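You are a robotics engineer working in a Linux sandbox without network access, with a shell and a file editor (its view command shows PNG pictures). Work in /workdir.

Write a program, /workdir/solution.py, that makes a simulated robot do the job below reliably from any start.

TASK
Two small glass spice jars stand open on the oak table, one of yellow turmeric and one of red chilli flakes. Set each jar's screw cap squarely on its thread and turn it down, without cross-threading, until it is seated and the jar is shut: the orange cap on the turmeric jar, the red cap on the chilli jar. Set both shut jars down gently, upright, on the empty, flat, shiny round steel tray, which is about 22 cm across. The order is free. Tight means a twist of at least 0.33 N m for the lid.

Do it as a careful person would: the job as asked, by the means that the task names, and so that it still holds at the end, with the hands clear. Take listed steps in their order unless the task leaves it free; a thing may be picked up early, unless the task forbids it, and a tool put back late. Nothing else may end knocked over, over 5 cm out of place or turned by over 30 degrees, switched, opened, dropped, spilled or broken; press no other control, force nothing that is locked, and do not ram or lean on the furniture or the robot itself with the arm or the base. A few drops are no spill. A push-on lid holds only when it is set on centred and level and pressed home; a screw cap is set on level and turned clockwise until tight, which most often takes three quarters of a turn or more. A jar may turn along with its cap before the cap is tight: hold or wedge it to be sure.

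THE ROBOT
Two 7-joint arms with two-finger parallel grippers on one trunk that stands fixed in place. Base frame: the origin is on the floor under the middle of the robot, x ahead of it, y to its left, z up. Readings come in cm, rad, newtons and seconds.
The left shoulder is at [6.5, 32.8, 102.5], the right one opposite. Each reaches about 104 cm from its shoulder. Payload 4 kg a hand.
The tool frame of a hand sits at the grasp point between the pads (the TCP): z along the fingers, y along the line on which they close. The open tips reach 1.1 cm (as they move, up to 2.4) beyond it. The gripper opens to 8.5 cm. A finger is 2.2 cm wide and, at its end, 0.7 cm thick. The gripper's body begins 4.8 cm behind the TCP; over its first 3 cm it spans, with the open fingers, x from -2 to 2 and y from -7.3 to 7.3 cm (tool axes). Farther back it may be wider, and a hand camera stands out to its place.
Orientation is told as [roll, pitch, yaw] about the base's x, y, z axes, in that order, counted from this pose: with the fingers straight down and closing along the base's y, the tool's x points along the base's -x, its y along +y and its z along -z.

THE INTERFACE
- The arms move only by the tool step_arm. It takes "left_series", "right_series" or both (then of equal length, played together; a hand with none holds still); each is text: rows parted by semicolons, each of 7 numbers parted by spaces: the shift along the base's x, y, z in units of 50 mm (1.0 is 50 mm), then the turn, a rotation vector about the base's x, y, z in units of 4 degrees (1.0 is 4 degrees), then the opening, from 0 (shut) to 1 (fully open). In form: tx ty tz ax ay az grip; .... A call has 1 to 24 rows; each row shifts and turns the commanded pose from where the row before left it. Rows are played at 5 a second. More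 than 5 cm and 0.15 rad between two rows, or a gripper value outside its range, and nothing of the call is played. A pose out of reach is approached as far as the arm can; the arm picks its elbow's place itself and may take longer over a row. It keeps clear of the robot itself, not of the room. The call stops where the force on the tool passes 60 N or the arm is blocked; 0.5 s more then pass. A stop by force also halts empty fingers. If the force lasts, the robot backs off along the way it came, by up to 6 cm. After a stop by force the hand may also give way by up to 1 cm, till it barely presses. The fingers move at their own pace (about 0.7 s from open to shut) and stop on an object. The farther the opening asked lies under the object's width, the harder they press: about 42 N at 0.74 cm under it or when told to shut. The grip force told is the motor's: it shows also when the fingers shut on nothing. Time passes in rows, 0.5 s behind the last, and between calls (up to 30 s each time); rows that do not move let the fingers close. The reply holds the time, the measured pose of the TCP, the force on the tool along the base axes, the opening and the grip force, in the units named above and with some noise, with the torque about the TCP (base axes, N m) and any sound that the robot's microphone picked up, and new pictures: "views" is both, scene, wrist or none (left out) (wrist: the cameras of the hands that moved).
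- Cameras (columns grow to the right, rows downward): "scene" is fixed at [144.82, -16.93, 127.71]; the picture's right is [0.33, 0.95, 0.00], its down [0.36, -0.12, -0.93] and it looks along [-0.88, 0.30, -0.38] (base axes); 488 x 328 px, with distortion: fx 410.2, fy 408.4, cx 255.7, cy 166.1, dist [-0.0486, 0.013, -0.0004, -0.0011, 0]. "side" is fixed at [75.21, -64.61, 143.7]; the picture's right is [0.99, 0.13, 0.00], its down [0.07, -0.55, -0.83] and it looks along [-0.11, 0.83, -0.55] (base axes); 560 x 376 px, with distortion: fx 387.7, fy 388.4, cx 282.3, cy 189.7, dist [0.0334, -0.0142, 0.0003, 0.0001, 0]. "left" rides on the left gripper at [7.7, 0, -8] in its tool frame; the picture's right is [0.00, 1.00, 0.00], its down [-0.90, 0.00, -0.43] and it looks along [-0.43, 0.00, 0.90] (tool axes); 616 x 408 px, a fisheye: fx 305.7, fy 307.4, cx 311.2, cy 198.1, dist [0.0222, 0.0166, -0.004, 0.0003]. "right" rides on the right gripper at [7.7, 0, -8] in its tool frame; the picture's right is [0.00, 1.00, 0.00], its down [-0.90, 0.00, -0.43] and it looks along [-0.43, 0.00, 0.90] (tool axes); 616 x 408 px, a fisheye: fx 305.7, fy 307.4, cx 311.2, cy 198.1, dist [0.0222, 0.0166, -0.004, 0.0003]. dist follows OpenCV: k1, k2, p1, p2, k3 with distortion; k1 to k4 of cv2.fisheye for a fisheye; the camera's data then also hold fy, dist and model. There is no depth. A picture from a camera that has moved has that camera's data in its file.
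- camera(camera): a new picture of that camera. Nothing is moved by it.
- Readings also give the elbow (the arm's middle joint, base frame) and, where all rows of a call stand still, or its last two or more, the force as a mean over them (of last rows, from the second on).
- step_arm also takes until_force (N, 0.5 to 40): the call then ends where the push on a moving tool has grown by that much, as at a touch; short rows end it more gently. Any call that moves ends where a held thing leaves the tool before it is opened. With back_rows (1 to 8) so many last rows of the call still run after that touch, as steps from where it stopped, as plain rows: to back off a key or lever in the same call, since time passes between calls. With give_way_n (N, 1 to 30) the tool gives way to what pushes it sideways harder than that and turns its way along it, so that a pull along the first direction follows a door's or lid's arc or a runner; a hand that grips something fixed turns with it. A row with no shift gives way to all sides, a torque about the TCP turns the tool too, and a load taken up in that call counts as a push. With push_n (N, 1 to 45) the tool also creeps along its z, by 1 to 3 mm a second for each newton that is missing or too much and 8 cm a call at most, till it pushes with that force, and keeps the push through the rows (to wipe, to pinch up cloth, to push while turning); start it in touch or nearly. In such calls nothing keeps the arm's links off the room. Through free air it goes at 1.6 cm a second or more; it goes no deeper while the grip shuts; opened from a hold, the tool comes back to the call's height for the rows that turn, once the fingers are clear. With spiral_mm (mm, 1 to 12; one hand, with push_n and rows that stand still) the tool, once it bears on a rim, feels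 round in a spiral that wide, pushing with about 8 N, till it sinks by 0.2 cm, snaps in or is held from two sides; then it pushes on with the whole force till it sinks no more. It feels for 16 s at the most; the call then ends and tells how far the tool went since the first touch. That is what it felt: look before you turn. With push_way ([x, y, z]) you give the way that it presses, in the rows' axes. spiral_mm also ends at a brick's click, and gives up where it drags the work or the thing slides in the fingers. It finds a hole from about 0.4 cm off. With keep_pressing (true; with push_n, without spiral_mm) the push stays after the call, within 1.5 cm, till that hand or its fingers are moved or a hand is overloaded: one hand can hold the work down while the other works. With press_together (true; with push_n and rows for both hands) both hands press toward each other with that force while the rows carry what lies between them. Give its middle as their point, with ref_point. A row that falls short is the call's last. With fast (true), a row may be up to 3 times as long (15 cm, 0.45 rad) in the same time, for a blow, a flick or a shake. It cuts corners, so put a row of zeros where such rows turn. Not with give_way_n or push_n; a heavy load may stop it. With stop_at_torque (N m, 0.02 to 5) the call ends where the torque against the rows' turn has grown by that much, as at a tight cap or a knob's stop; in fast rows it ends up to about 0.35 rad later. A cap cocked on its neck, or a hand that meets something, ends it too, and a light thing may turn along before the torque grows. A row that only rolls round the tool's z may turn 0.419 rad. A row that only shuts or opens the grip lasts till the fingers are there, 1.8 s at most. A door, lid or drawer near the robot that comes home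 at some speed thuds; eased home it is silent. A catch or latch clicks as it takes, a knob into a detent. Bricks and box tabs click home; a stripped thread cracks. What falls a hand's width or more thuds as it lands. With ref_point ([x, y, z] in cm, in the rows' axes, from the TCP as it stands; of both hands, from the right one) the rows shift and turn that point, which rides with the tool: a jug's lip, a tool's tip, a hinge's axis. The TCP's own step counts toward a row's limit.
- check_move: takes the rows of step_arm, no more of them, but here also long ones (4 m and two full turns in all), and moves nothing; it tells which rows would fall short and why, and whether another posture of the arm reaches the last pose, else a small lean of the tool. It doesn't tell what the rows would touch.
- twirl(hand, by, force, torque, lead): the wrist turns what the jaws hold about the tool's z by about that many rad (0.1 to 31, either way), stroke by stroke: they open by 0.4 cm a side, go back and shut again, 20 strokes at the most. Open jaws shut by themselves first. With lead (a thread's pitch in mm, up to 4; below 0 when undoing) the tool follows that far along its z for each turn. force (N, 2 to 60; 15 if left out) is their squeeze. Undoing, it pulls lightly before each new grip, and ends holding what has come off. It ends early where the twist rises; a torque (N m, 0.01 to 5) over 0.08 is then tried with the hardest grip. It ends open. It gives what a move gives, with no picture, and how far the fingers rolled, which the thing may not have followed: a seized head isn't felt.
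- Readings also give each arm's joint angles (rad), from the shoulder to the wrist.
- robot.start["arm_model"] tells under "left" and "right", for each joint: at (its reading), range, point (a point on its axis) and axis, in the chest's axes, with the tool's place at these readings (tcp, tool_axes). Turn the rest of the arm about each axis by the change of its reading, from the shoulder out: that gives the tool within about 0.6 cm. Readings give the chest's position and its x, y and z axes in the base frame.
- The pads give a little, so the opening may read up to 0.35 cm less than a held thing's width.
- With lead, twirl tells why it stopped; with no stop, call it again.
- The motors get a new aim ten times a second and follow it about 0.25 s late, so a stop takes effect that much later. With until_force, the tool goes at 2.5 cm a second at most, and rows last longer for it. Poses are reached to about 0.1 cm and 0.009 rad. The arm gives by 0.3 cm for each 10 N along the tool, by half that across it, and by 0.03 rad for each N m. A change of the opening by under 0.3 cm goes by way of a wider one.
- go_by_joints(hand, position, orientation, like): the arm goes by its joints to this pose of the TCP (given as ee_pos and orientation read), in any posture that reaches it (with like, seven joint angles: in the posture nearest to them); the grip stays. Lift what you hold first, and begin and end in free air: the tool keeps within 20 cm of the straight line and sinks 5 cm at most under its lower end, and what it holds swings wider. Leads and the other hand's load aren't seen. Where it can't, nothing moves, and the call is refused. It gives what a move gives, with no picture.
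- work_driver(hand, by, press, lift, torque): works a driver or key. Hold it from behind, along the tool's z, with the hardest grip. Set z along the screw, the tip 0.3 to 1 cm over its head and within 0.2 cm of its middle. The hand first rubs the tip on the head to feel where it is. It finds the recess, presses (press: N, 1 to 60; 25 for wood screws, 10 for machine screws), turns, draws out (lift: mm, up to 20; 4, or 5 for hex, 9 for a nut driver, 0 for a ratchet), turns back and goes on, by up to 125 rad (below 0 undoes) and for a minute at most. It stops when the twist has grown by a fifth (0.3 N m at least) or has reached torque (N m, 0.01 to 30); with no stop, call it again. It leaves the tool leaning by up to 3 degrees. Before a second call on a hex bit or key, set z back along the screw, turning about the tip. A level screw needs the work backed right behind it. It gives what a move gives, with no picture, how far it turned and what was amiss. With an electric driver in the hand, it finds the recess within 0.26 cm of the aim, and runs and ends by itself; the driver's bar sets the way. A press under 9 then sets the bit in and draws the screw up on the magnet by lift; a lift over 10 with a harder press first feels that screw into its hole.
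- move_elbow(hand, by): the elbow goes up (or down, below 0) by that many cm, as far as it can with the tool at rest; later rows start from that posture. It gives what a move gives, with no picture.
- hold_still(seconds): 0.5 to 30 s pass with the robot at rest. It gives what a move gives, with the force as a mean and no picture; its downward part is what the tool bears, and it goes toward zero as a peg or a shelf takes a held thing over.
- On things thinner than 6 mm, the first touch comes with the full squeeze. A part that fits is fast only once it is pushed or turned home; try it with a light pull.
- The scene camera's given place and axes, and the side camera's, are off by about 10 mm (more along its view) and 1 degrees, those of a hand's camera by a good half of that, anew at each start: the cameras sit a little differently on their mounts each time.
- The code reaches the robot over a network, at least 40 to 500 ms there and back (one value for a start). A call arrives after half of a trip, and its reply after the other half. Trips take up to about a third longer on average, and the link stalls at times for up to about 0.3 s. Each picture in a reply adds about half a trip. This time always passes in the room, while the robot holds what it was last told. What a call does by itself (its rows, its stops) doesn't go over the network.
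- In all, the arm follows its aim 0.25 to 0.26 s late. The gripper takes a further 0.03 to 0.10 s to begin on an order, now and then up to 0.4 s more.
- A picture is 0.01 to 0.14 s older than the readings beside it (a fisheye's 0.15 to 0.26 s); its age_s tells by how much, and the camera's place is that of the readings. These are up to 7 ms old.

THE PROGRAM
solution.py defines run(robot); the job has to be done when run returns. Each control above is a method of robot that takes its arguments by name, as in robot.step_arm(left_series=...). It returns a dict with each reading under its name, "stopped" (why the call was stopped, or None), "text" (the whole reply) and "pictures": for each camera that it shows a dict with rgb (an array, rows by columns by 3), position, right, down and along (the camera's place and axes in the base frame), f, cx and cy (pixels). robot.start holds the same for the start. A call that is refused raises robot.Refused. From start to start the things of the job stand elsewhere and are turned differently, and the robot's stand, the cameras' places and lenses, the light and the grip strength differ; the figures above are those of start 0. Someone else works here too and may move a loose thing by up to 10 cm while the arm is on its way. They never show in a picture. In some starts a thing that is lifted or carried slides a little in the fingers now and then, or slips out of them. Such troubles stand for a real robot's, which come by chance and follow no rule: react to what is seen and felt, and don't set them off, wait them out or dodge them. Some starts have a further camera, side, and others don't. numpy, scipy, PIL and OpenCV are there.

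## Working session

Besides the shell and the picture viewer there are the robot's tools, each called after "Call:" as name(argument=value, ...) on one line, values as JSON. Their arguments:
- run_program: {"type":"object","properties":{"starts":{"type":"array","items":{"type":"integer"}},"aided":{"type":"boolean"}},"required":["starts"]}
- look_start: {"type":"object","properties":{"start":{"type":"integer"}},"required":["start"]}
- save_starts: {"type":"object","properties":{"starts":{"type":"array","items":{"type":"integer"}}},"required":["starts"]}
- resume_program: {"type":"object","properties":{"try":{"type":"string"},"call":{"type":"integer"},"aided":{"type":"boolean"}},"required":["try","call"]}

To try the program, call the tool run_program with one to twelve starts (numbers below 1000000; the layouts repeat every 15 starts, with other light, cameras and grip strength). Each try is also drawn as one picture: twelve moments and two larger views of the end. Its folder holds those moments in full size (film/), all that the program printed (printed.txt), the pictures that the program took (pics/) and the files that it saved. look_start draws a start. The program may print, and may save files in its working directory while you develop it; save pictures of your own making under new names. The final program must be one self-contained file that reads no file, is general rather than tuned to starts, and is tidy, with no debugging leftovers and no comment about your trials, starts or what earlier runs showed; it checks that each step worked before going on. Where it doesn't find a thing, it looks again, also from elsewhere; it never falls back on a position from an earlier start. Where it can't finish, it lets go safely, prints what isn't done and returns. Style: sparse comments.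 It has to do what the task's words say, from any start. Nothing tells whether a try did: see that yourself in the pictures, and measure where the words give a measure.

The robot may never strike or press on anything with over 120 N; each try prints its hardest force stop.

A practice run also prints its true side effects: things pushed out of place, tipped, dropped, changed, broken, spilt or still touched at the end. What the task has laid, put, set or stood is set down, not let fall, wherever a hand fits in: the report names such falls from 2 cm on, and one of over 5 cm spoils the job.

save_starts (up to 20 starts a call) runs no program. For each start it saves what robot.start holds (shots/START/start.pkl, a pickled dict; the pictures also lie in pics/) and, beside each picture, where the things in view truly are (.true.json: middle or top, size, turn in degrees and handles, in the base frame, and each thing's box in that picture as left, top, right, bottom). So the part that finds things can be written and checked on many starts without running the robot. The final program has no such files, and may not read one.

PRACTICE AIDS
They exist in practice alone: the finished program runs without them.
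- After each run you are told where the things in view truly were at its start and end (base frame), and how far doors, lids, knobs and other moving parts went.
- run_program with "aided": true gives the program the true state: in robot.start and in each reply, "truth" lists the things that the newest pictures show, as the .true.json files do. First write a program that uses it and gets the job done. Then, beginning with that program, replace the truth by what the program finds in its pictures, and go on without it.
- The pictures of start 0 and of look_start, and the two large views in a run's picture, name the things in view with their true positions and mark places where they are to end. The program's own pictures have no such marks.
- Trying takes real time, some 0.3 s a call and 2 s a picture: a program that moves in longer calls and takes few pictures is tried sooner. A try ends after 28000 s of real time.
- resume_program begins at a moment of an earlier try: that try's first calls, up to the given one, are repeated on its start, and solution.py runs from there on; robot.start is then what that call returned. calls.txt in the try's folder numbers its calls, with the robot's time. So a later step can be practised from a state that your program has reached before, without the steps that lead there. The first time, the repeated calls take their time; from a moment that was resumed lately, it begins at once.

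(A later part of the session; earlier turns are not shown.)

View /tmp/ends.png

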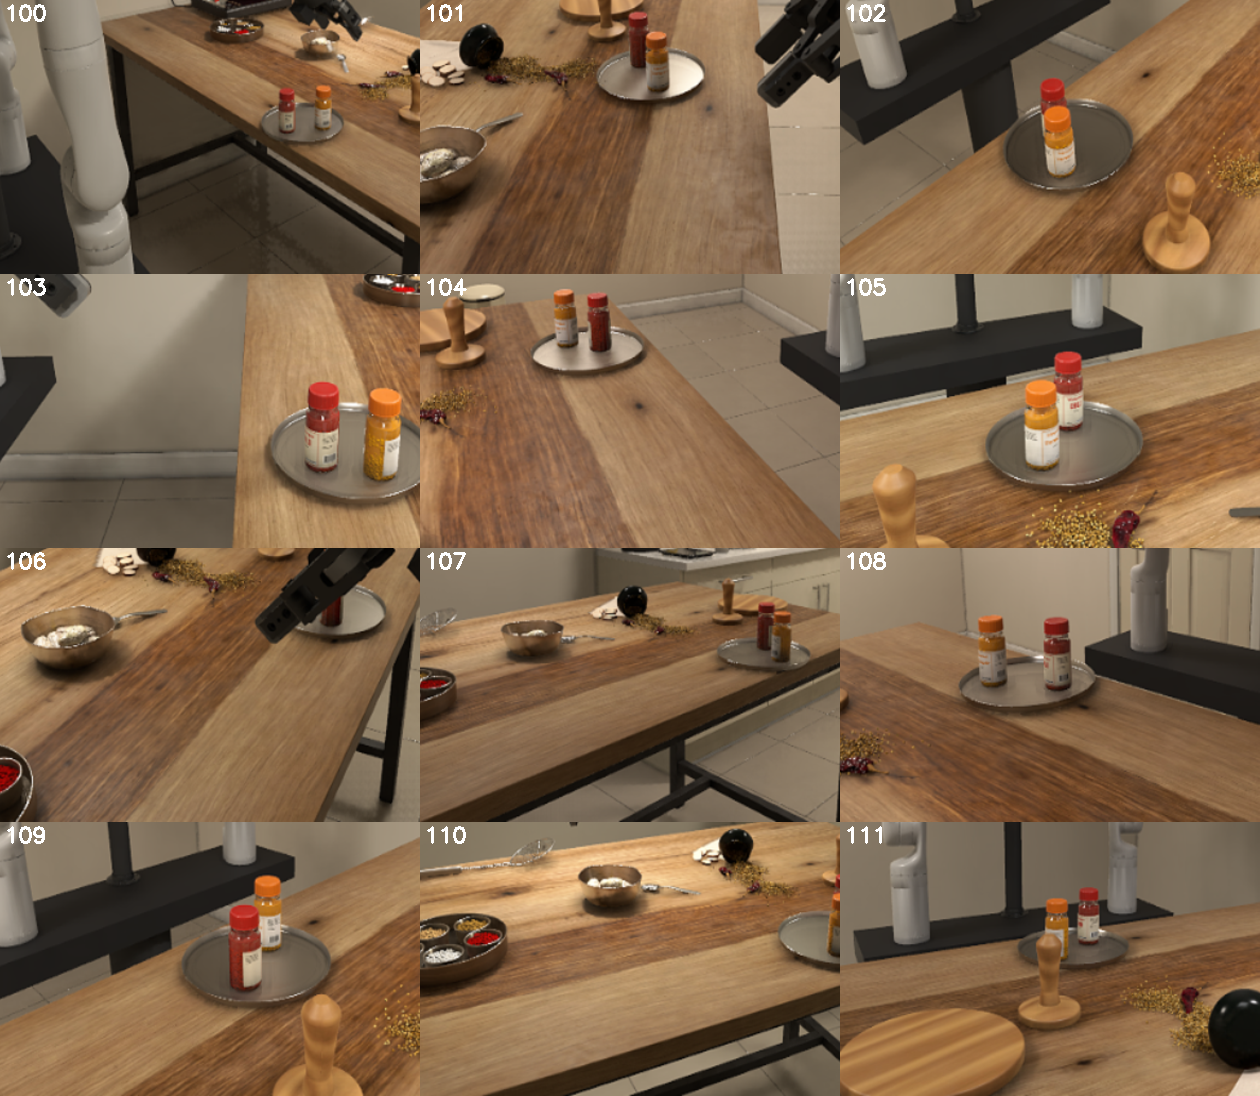

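View /workdir/runs/024_start106/film.png

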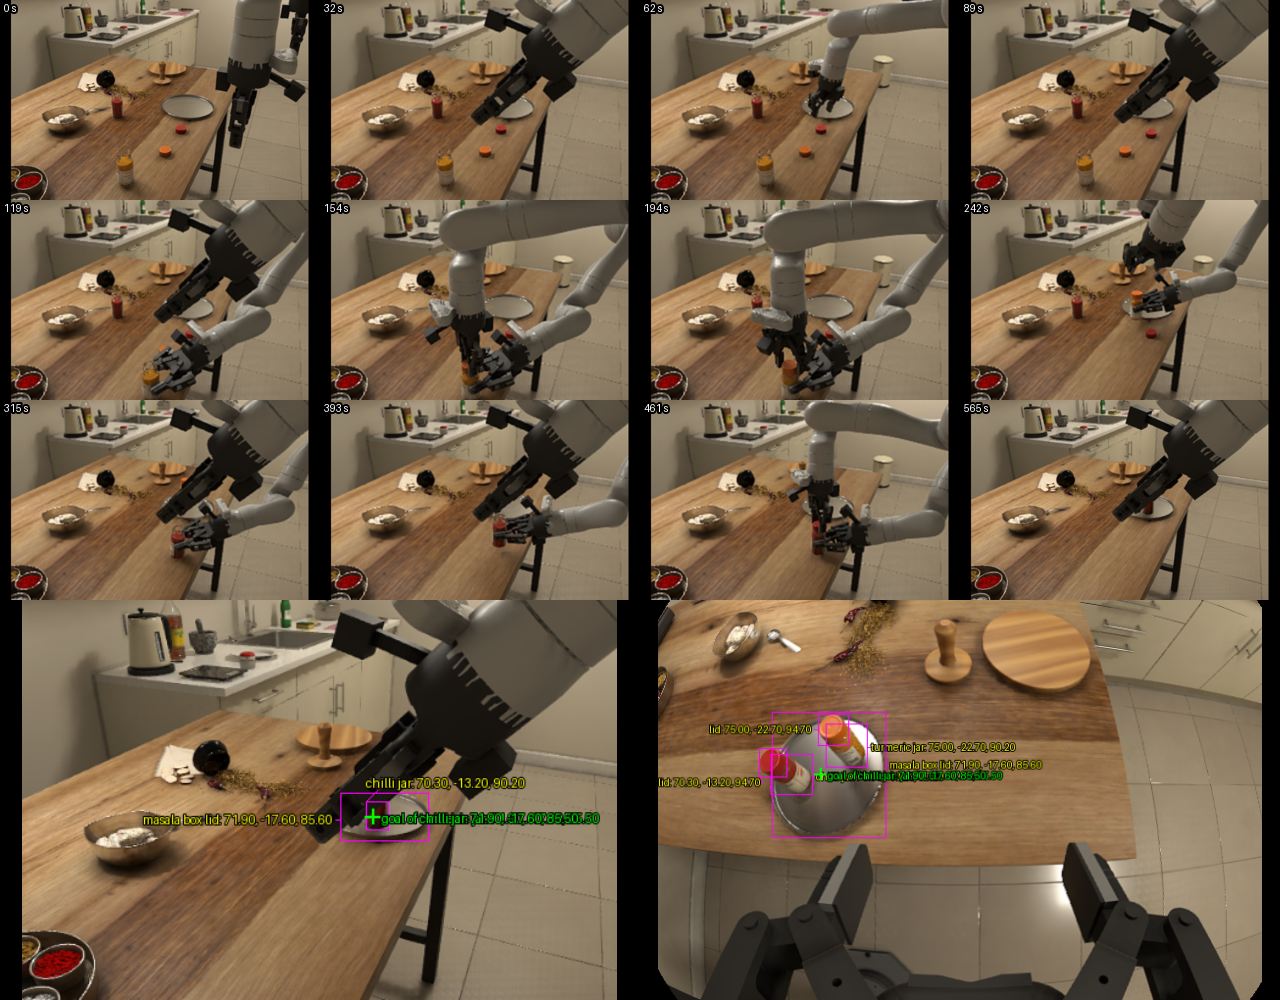

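View /workdir/runs/024_start110/film.png

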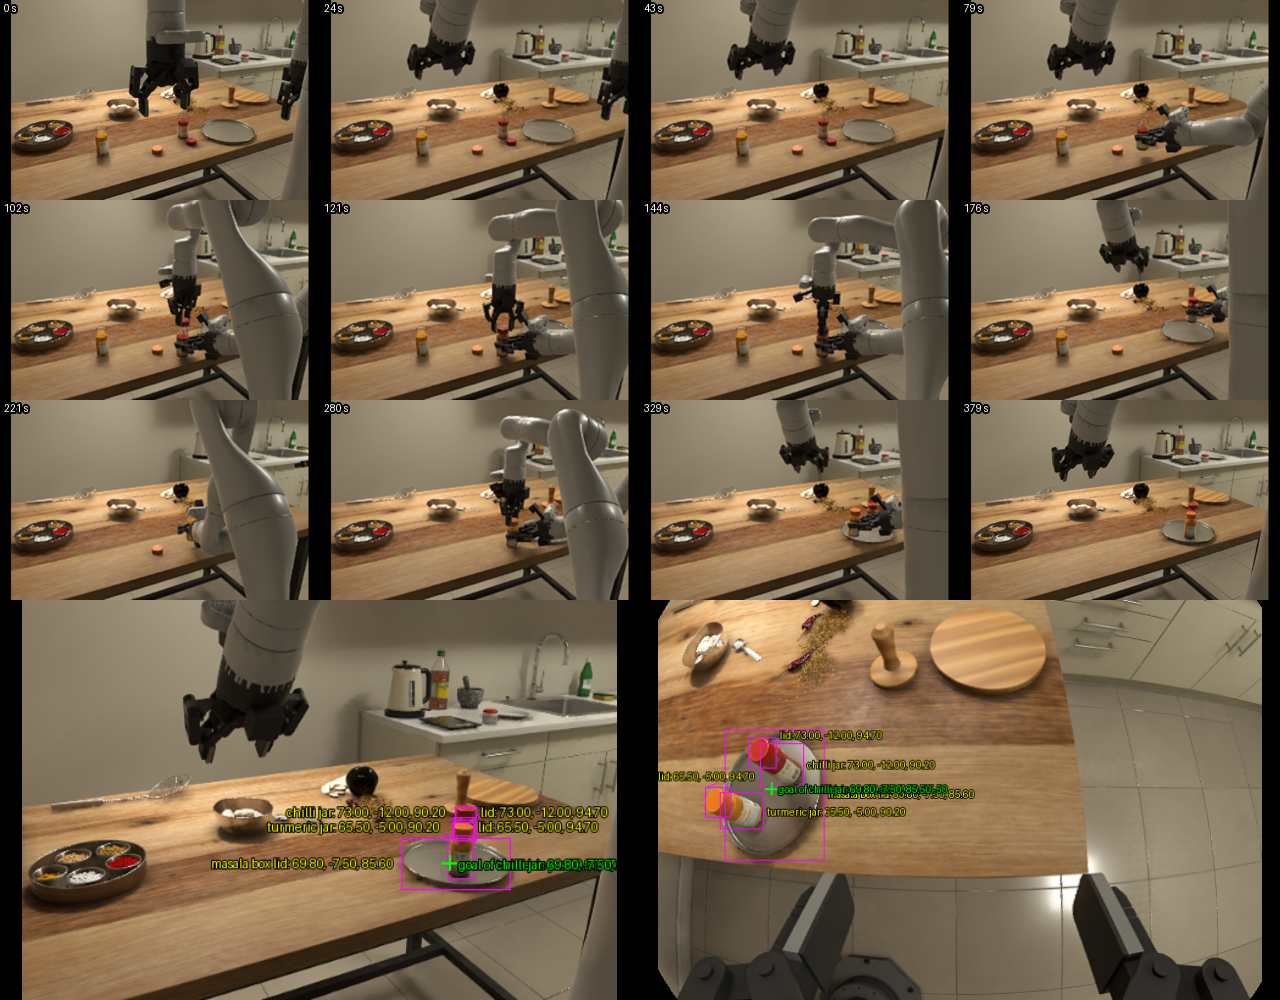

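Call:
run_program(starts=[112,113,114,115,116,117,118,119,120,121,122,123])

```text
start 112: the program ran to its end; ended at 455 s after 239 calls; force stops 0; side effects: none; picture: runs/025_start112/film.png
truly, at the start (base frame, cm): turmeric jar middle [62.0, 23.9, 90.0], turned 30.0 degrees; chilli jar middle [77.9, 23.4, 90.0], turned -58.0 degrees; masala box lid middle [66.3, -31.3, 85.6], turned 77.0 degrees; lid middle [68.0, 1.0, 85.9], turned -90.0 degrees; lid middle [68.0, 15.0, 85.9], turned -90.0 degrees
truly, at the end (base frame, cm): turmeric jar middle [69.5, -36.2, 90.2], turned -17.0 degrees; chilli jar middle [64.2, -30.2, 90.2], turned -96.0 degrees; masala box lid middle [66.3, -31.3, 85.6], turned 77.0 degrees; lid middle [64.2, -30.2, 94.7], turned 84.0 degrees; lid middle [69.5, -36.2, 94.7], turned 67.0 degrees

start 113: the program ran to its end; ended at 554 s after 272 calls; force stops 0; side effects: none; picture: runs/025_start113/film.png
truly, at the start (base frame, cm): turmeric jar middle [63.8, 27.9, 90.0], turned 99.0 degrees; chilli jar middle [66.8, 4.1, 90.0], turned 18.0 degrees; masala box lid middle [78.9, -16.6, 85.6], turned 88.0 degrees; lid middle [73.0, 11.0, 85.9], turned -90.0 degrees; lid middle [73.0, 25.0, 85.9], turned -90.0 degrees
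truly, at the end (base frame, cm): turmeric jar middle [84.0, -13.9, 90.2], turned 95.0 degrees; chilli jar middle [76.7, -18.5, 90.2], turned -2.0 degrees; masala box lid middle [78.9, -16.6, 85.6], turned 88.0 degrees; lid middle [76.7, -18.5, 94.7], turned 113.0 degrees
Trying again: the right hand has no way to the tray

start 114: the program ran to its end; ended at 441 s after 238 calls; force stops 0; side effects: none; picture: runs/025_start114/film.png
truly, at the start (base frame, cm): turmeric jar middle [79.7, 40.3, 90.0], turned 40.0 degrees; chilli jar middle [80.6, 13.6, 90.0], turned 171.0 degrees; masala box lid middle [68.9, -24.3, 85.6], turned -166.0 degrees; lid middle [68.0, 25.0, 85.9], turned -90.0 degrees; lid middle [68.0, 11.0, 85.9], turned -90.0 degrees
truly, at the end (base frame, cm): turmeric jar middle [66.3, -24.4, 90.2], turned -13.0 degrees; chilli jar middle [72.0, -29.2, 90.2], turned 133.0 degrees; masala box lid middle [68.9, -24.3, 85.6], turned -166.0 degrees; lid middle [66.3, -24.4, 94.7], turned -21.0 degrees; lid middle [72.0, -29.2, 94.7], turned -12.0 degrees

start 115: the program ran to its end; ended at 392 s after 230 calls; force stops 0; side effects: none; picture: runs/025_start115/film.png
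truly, at the start (base frame, cm): turmeric jar middle [93.2, 2.2, 90.0], turned -101.0 degrees; chilli jar middle [86.8, -18.0, 90.0], turned -77.0 degrees; masala box lid middle [67.1, -16.7, 85.6], turned -78.0 degrees; lid middle [68.0, 20.0, 85.9], turned -90.0 degrees; lid middle [68.0, 6.0, 85.9], turned -90.0 degrees
truly, at the end (base frame, cm): turmeric jar middle [61.9, -16.8, 90.2], turned -107.0 degrees; chilli jar middle [69.8, -21.7, 90.2], turned -75.0 degrees; masala box lid middle [67.1, -16.7, 85.6], turned -78.0 degrees; lid middle [69.8, -21.7, 94.7], turned 42.0 degrees; lid middle [61.9, -16.8, 94.7], turned 37.0 degrees

start 116: the program ran to its end; ended at 395 s after 231 calls; force stops 0; side effects: none; picture: runs/025_start116/film.png
truly, at the start (base frame, cm): turmeric jar middle [79.1, 26.4, 90.0], turned -134.0 degrees; chilli jar middle [67.3, 24.1, 90.0], turned 41.0 degrees; masala box lid middle [74.8, -18.9, 85.6], turned -108.0 degrees; lid middle [63.0, 15.0, 85.9], turned -90.0 degrees; lid middle [63.0, 1.0, 85.9], turned -90.0 degrees
truly, at the end (base frame, cm): turmeric jar middle [72.7, -19.0, 90.2], turned -172.0 degrees; chilli jar middle [77.8, -24.2, 90.2], turned 6.0 degrees; masala box lid middle [74.8, -18.9, 85.6], turned -108.0 degrees; lid middle [77.8, -24.2, 94.7], turned 49.0 degrees; lid middle [72.7, -19.0, 94.7], turned -30.0 degrees; wooden tikki presser middle [88.0, -38.5, 90.8], turned -90.0 degrees; salt cup middle [85.7, 50.2, 86.8], turned -90.0 degrees

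start 117: the program ran to its end; ended at 418 s after 242 calls; force stops 0; side effects: none; picture: runs/025_start117/film.png
truly, at the start (base frame, cm): turmeric jar middle [72.9, -7.9, 90.0], turned 100.0 degrees; chilli jar middle [85.8, 12.6, 90.0], turned 72.0 degrees; masala box lid middle [68.5, -32.5, 85.6], turned 15.0 degrees; lid middle [68.0, 15.0, 85.9], turned -90.0 degrees; lid middle [68.0, 1.0, 85.9], turned -90.0 degrees
truly, at the end (base frame, cm): turmeric jar middle [71.2, -37.5, 90.2], turned 73.0 degrees; chilli jar middle [65.5, -32.8, 90.2], turned 46.0 degrees; masala box lid middle [68.5, -32.5, 85.6], turned 15.0 degrees; lid middle [65.5, -32.8, 94.7], turned 52.0 degrees; lid middle [71.2, -37.5, 94.7], turned 65.0 degrees

start 118: the program ran to its end; ended at 496 s after 259 calls; force stops 0; side effects: none; picture: runs/025_start118/film.png
truly, at the start (base frame, cm): turmeric jar middle [87.0, 27.4, 90.0], turned 138.0 degrees; chilli jar middle [87.7, 7.6, 90.0], turned -60.0 degrees; masala box lid middle [77.4, -10.4, 85.6], turned -97.0 degrees; lid middle [73.0, 20.0, 85.9], turned -90.0 degrees; lid middle [73.0, 6.0, 85.9], turned -90.0 degrees
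truly, at the end (base frame, cm): turmeric jar middle [80.7, -15.6, 90.2], turned 137.0 degrees; chilli jar middle [75.0, -6.2, 90.2], turned -58.0 degrees; masala box lid middle [77.4, -10.4, 85.6], turned -97.0 degrees; lid middle [80.7, -15.6, 94.7], turned 108.0 degrees

start 119: the program ran to its end; ended at 439 s after 268 calls; force stops 0; side effects: none; picture: runs/025_start119/film.png
truly, at the start (base frame, cm): turmeric jar middle [86.7, 14.2, 90.0], turned 170.0 degrees; chilli jar middle [80.0, 22.9, 90.0], turned 27.0 degrees; masala box lid middle [69.9, -32.2, 85.6], turned -4.0 degrees; lid middle [68.0, 15.0, 85.9], turned -90.0 degrees; lid middle [68.0, 1.0, 85.9], turned -90.0 degrees
truly, at the end (base frame, cm): turmeric jar middle [67.6, -32.6, 90.2], turned 138.0 degrees; chilli jar middle [73.2, -37.3, 90.2], turned -18.0 degrees; masala box lid middle [69.9, -32.2, 85.6], turned -4.0 degrees; lid middle [67.6, -32.6, 94.7], turned -19.0 degrees; lid middle [73.2, -37.3, 94.7], turned 33.0 degrees
Trying again: the left hand did not get to its place (stopped in row 3 (left hand): the held thing left the tool; the commanded pose is now the measured one)

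start 120: the program ran to its end; ended at 396 s after 229 calls; force stops 0; side effects: none; picture: runs/025_start120/film.png
truly, at the start (base frame, cm): turmeric jar middle [69.3, 40.6, 90.0], turned 144.0 degrees; chilli jar middle [89.9, 18.3, 90.0], turned 117.0 degrees; masala box lid middle [79.1, -9.8, 85.6], turned 91.0 degrees; lid middle [68.0, 6.0, 85.9], turned -90.0 degrees; lid middle [68.0, 20.0, 85.9], turned -90.0 degrees
truly, at the end (base frame, cm): turmeric jar middle [82.3, -14.7, 90.2], turned 108.0 degrees; chilli jar middle [76.9, -5.3, 90.2], turned 106.0 degrees; masala box lid middle [79.1, -9.8, 85.6], turned 91.0 degrees; lid middle [82.3, -14.7, 94.7], turned 64.0 degrees

start 121: the program ran to its end; ended at 472 s after 240 calls; force stops 0; side effects: none; picture: runs/025_start121/film.png
truly, at the start (base frame, cm): turmeric jar middle [72.6, 30.6, 90.0], turned -121.0 degrees; chilli jar middle [94.2, 1.0, 90.0], turned 27.0 degrees; masala box lid middle [71.9, -17.6, 85.6], turned -117.0 degrees; lid middle [68.0, 15.0, 85.9], turned -90.0 degrees; lid middle [68.0, 1.0, 85.9], turned -90.0 degrees
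truly, at the end (base frame, cm): turmeric jar middle [75.0, -22.3, 90.2], turned -156.0 degrees; chilli jar middle [69.7, -12.9, 90.2], turned 24.0 degrees; masala box lid middle [71.9, -17.6, 85.6], turned -117.0 degrees; lid middle [75.0, -22.3, 94.7], turned 48.0 degrees; lid middle [69.7, -12.9, 94.7], turned 86.0 degrees

start 122: the program ran to its end; ended at 490 s after 258 calls; force stops 0; side effects: none; picture: runs/025_start122/film.png
truly, at the start (base frame, cm): turmeric jar middle [78.9, 47.2, 90.0], turned 127.0 degrees; chilli jar middle [87.5, 1.2, 90.0], turned 13.0 degrees; masala box lid middle [66.5, -11.0, 85.6], turned 90.0 degrees; lid middle [68.0, 11.0, 85.9], turned -90.0 degrees
truly, at the end (base frame, cm): turmeric jar middle [61.3, -11.3, 90.2], turned 79.0 degrees; chilli jar middle [69.3, -15.7, 90.2], turned -2.0 degrees; masala box lid middle [66.5, -11.0, 85.6], turned 90.0 degrees; lid middle [69.3, -15.7, 94.7], turned 55.0 degrees; lid middle [61.3, -11.3, 94.7], turned -9.0 degrees
Trying again: the chilli jar has slid in the fingers

start 123: the program ran to its end; ended at 473 s after 260 calls; force stops 0; side effects: none; picture: runs/025_start123/film.png
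truly, at the start (base frame, cm): turmeric jar middle [79.6, 25.7, 90.0], turned 112.0 degrees; chilli jar middle [81.3, 2.9, 90.0], turned 70.0 degrees; masala box lid middle [62.2, -15.4, 85.6], turned 171.0 degrees; lid middle [63.0, 20.0, 85.9], turned -90.0 degrees; lid middle [63.0, 6.0, 85.9], turned -90.0 degrees
truly, at the end (base frame, cm): turmeric jar middle [59.7, -10.6, 90.2], turned 97.0 degrees; chilli jar middle [65.2, -20.2, 90.2], turned 58.0 degrees; masala box lid middle [62.2, -15.4, 85.6], turned 171.0 degrees; lid middle [65.2, -20.2, 94.7], turned 65.0 degrees; lid middle [59.7, -10.6, 94.7], turned -15.0 degrees
Trying again: the turmeric jar touched something on its way
Trying again: the turmeric jar touched something on its way
```

```bash
cd /workdir && cmp solution.py runs/025_start123/solution.py && echo same && cat > dev/ends.py <<'E'
import sys,glob,cv2,numpy as np
ims=[]
for d in sorted(glob.glob(f'runs/{sys.argv[1]}_start*')):
    im=cv2.imread(d+'/film.png')[600:,640:]
    im=cv2.resize(im[20:320,10:430],(420,300))
    cv2.putText(im,d.split('start')[1],(4,20),0,.7,(255,255,255),2); ims.append(im)
while len(ims)%3: ims.append(0*ims[0])
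cv2.imwrite('/tmp/ends.png',np.vstack([np.hstack(ims[i:i+3]) for i in range(0,len(ims),3)]))
E
python3 dev/ends.py 025
```

```text
same
```

View /tmp/ends.png

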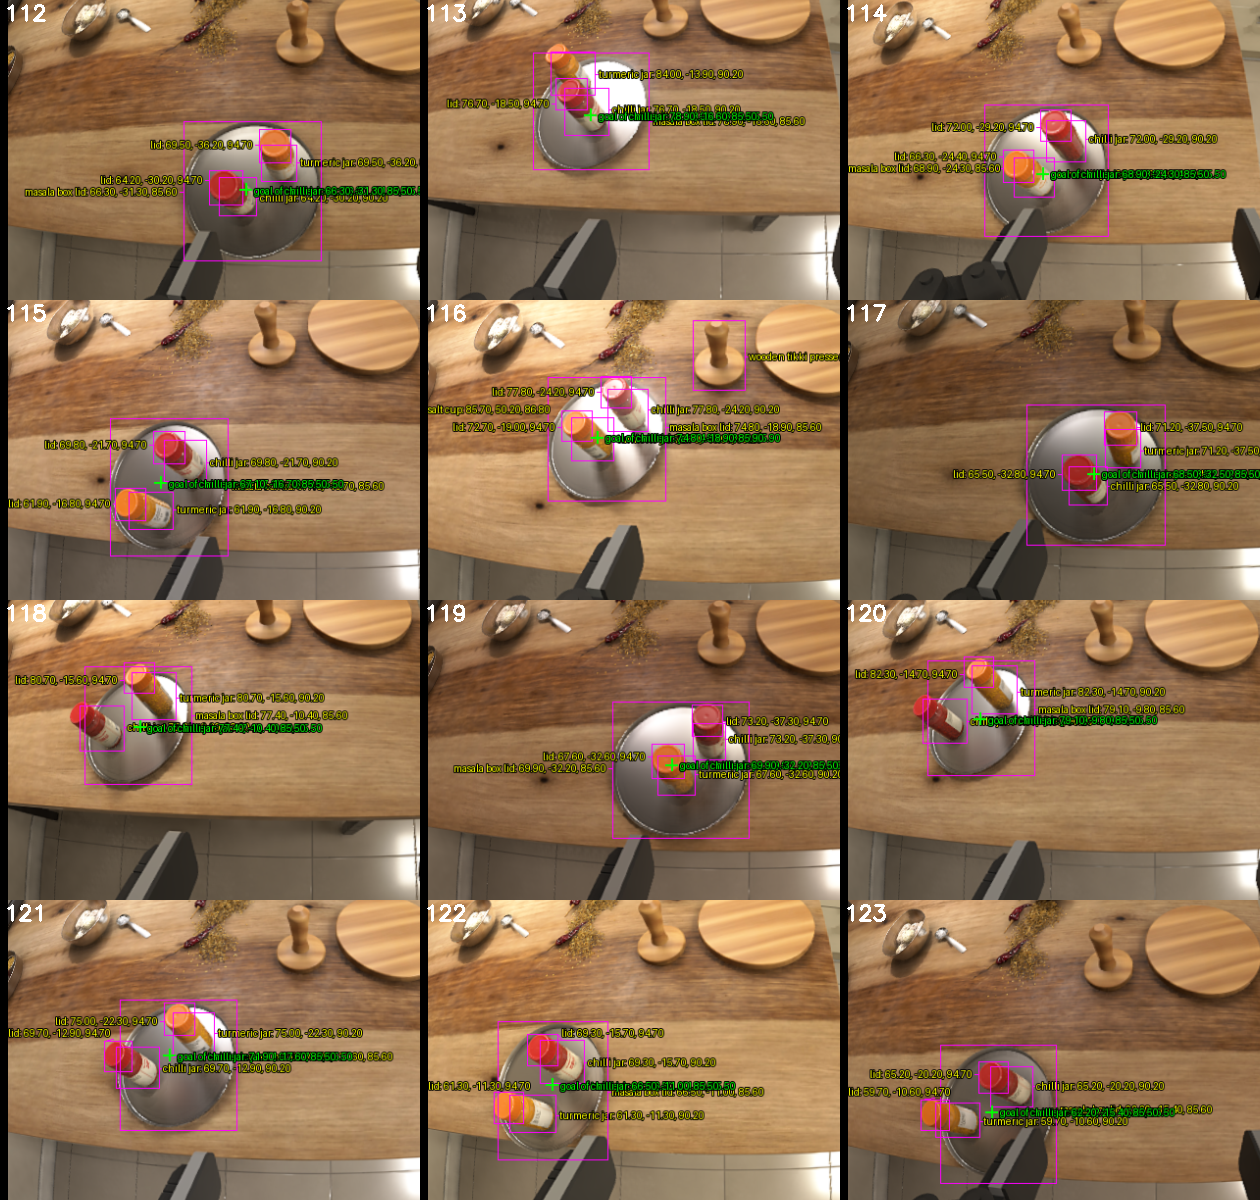

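View /workdir/runs/025_start119/film.png

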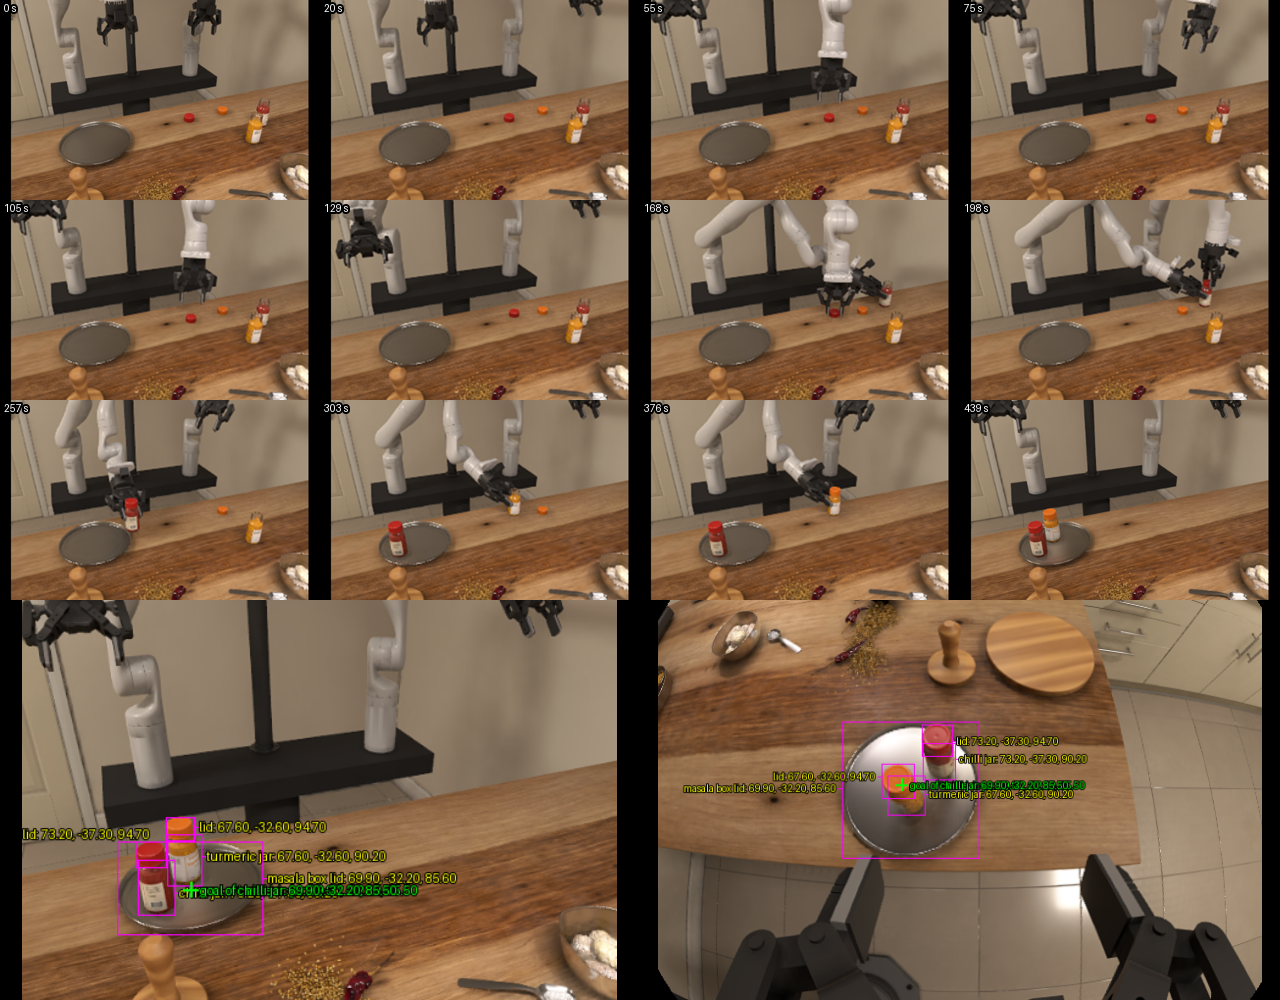

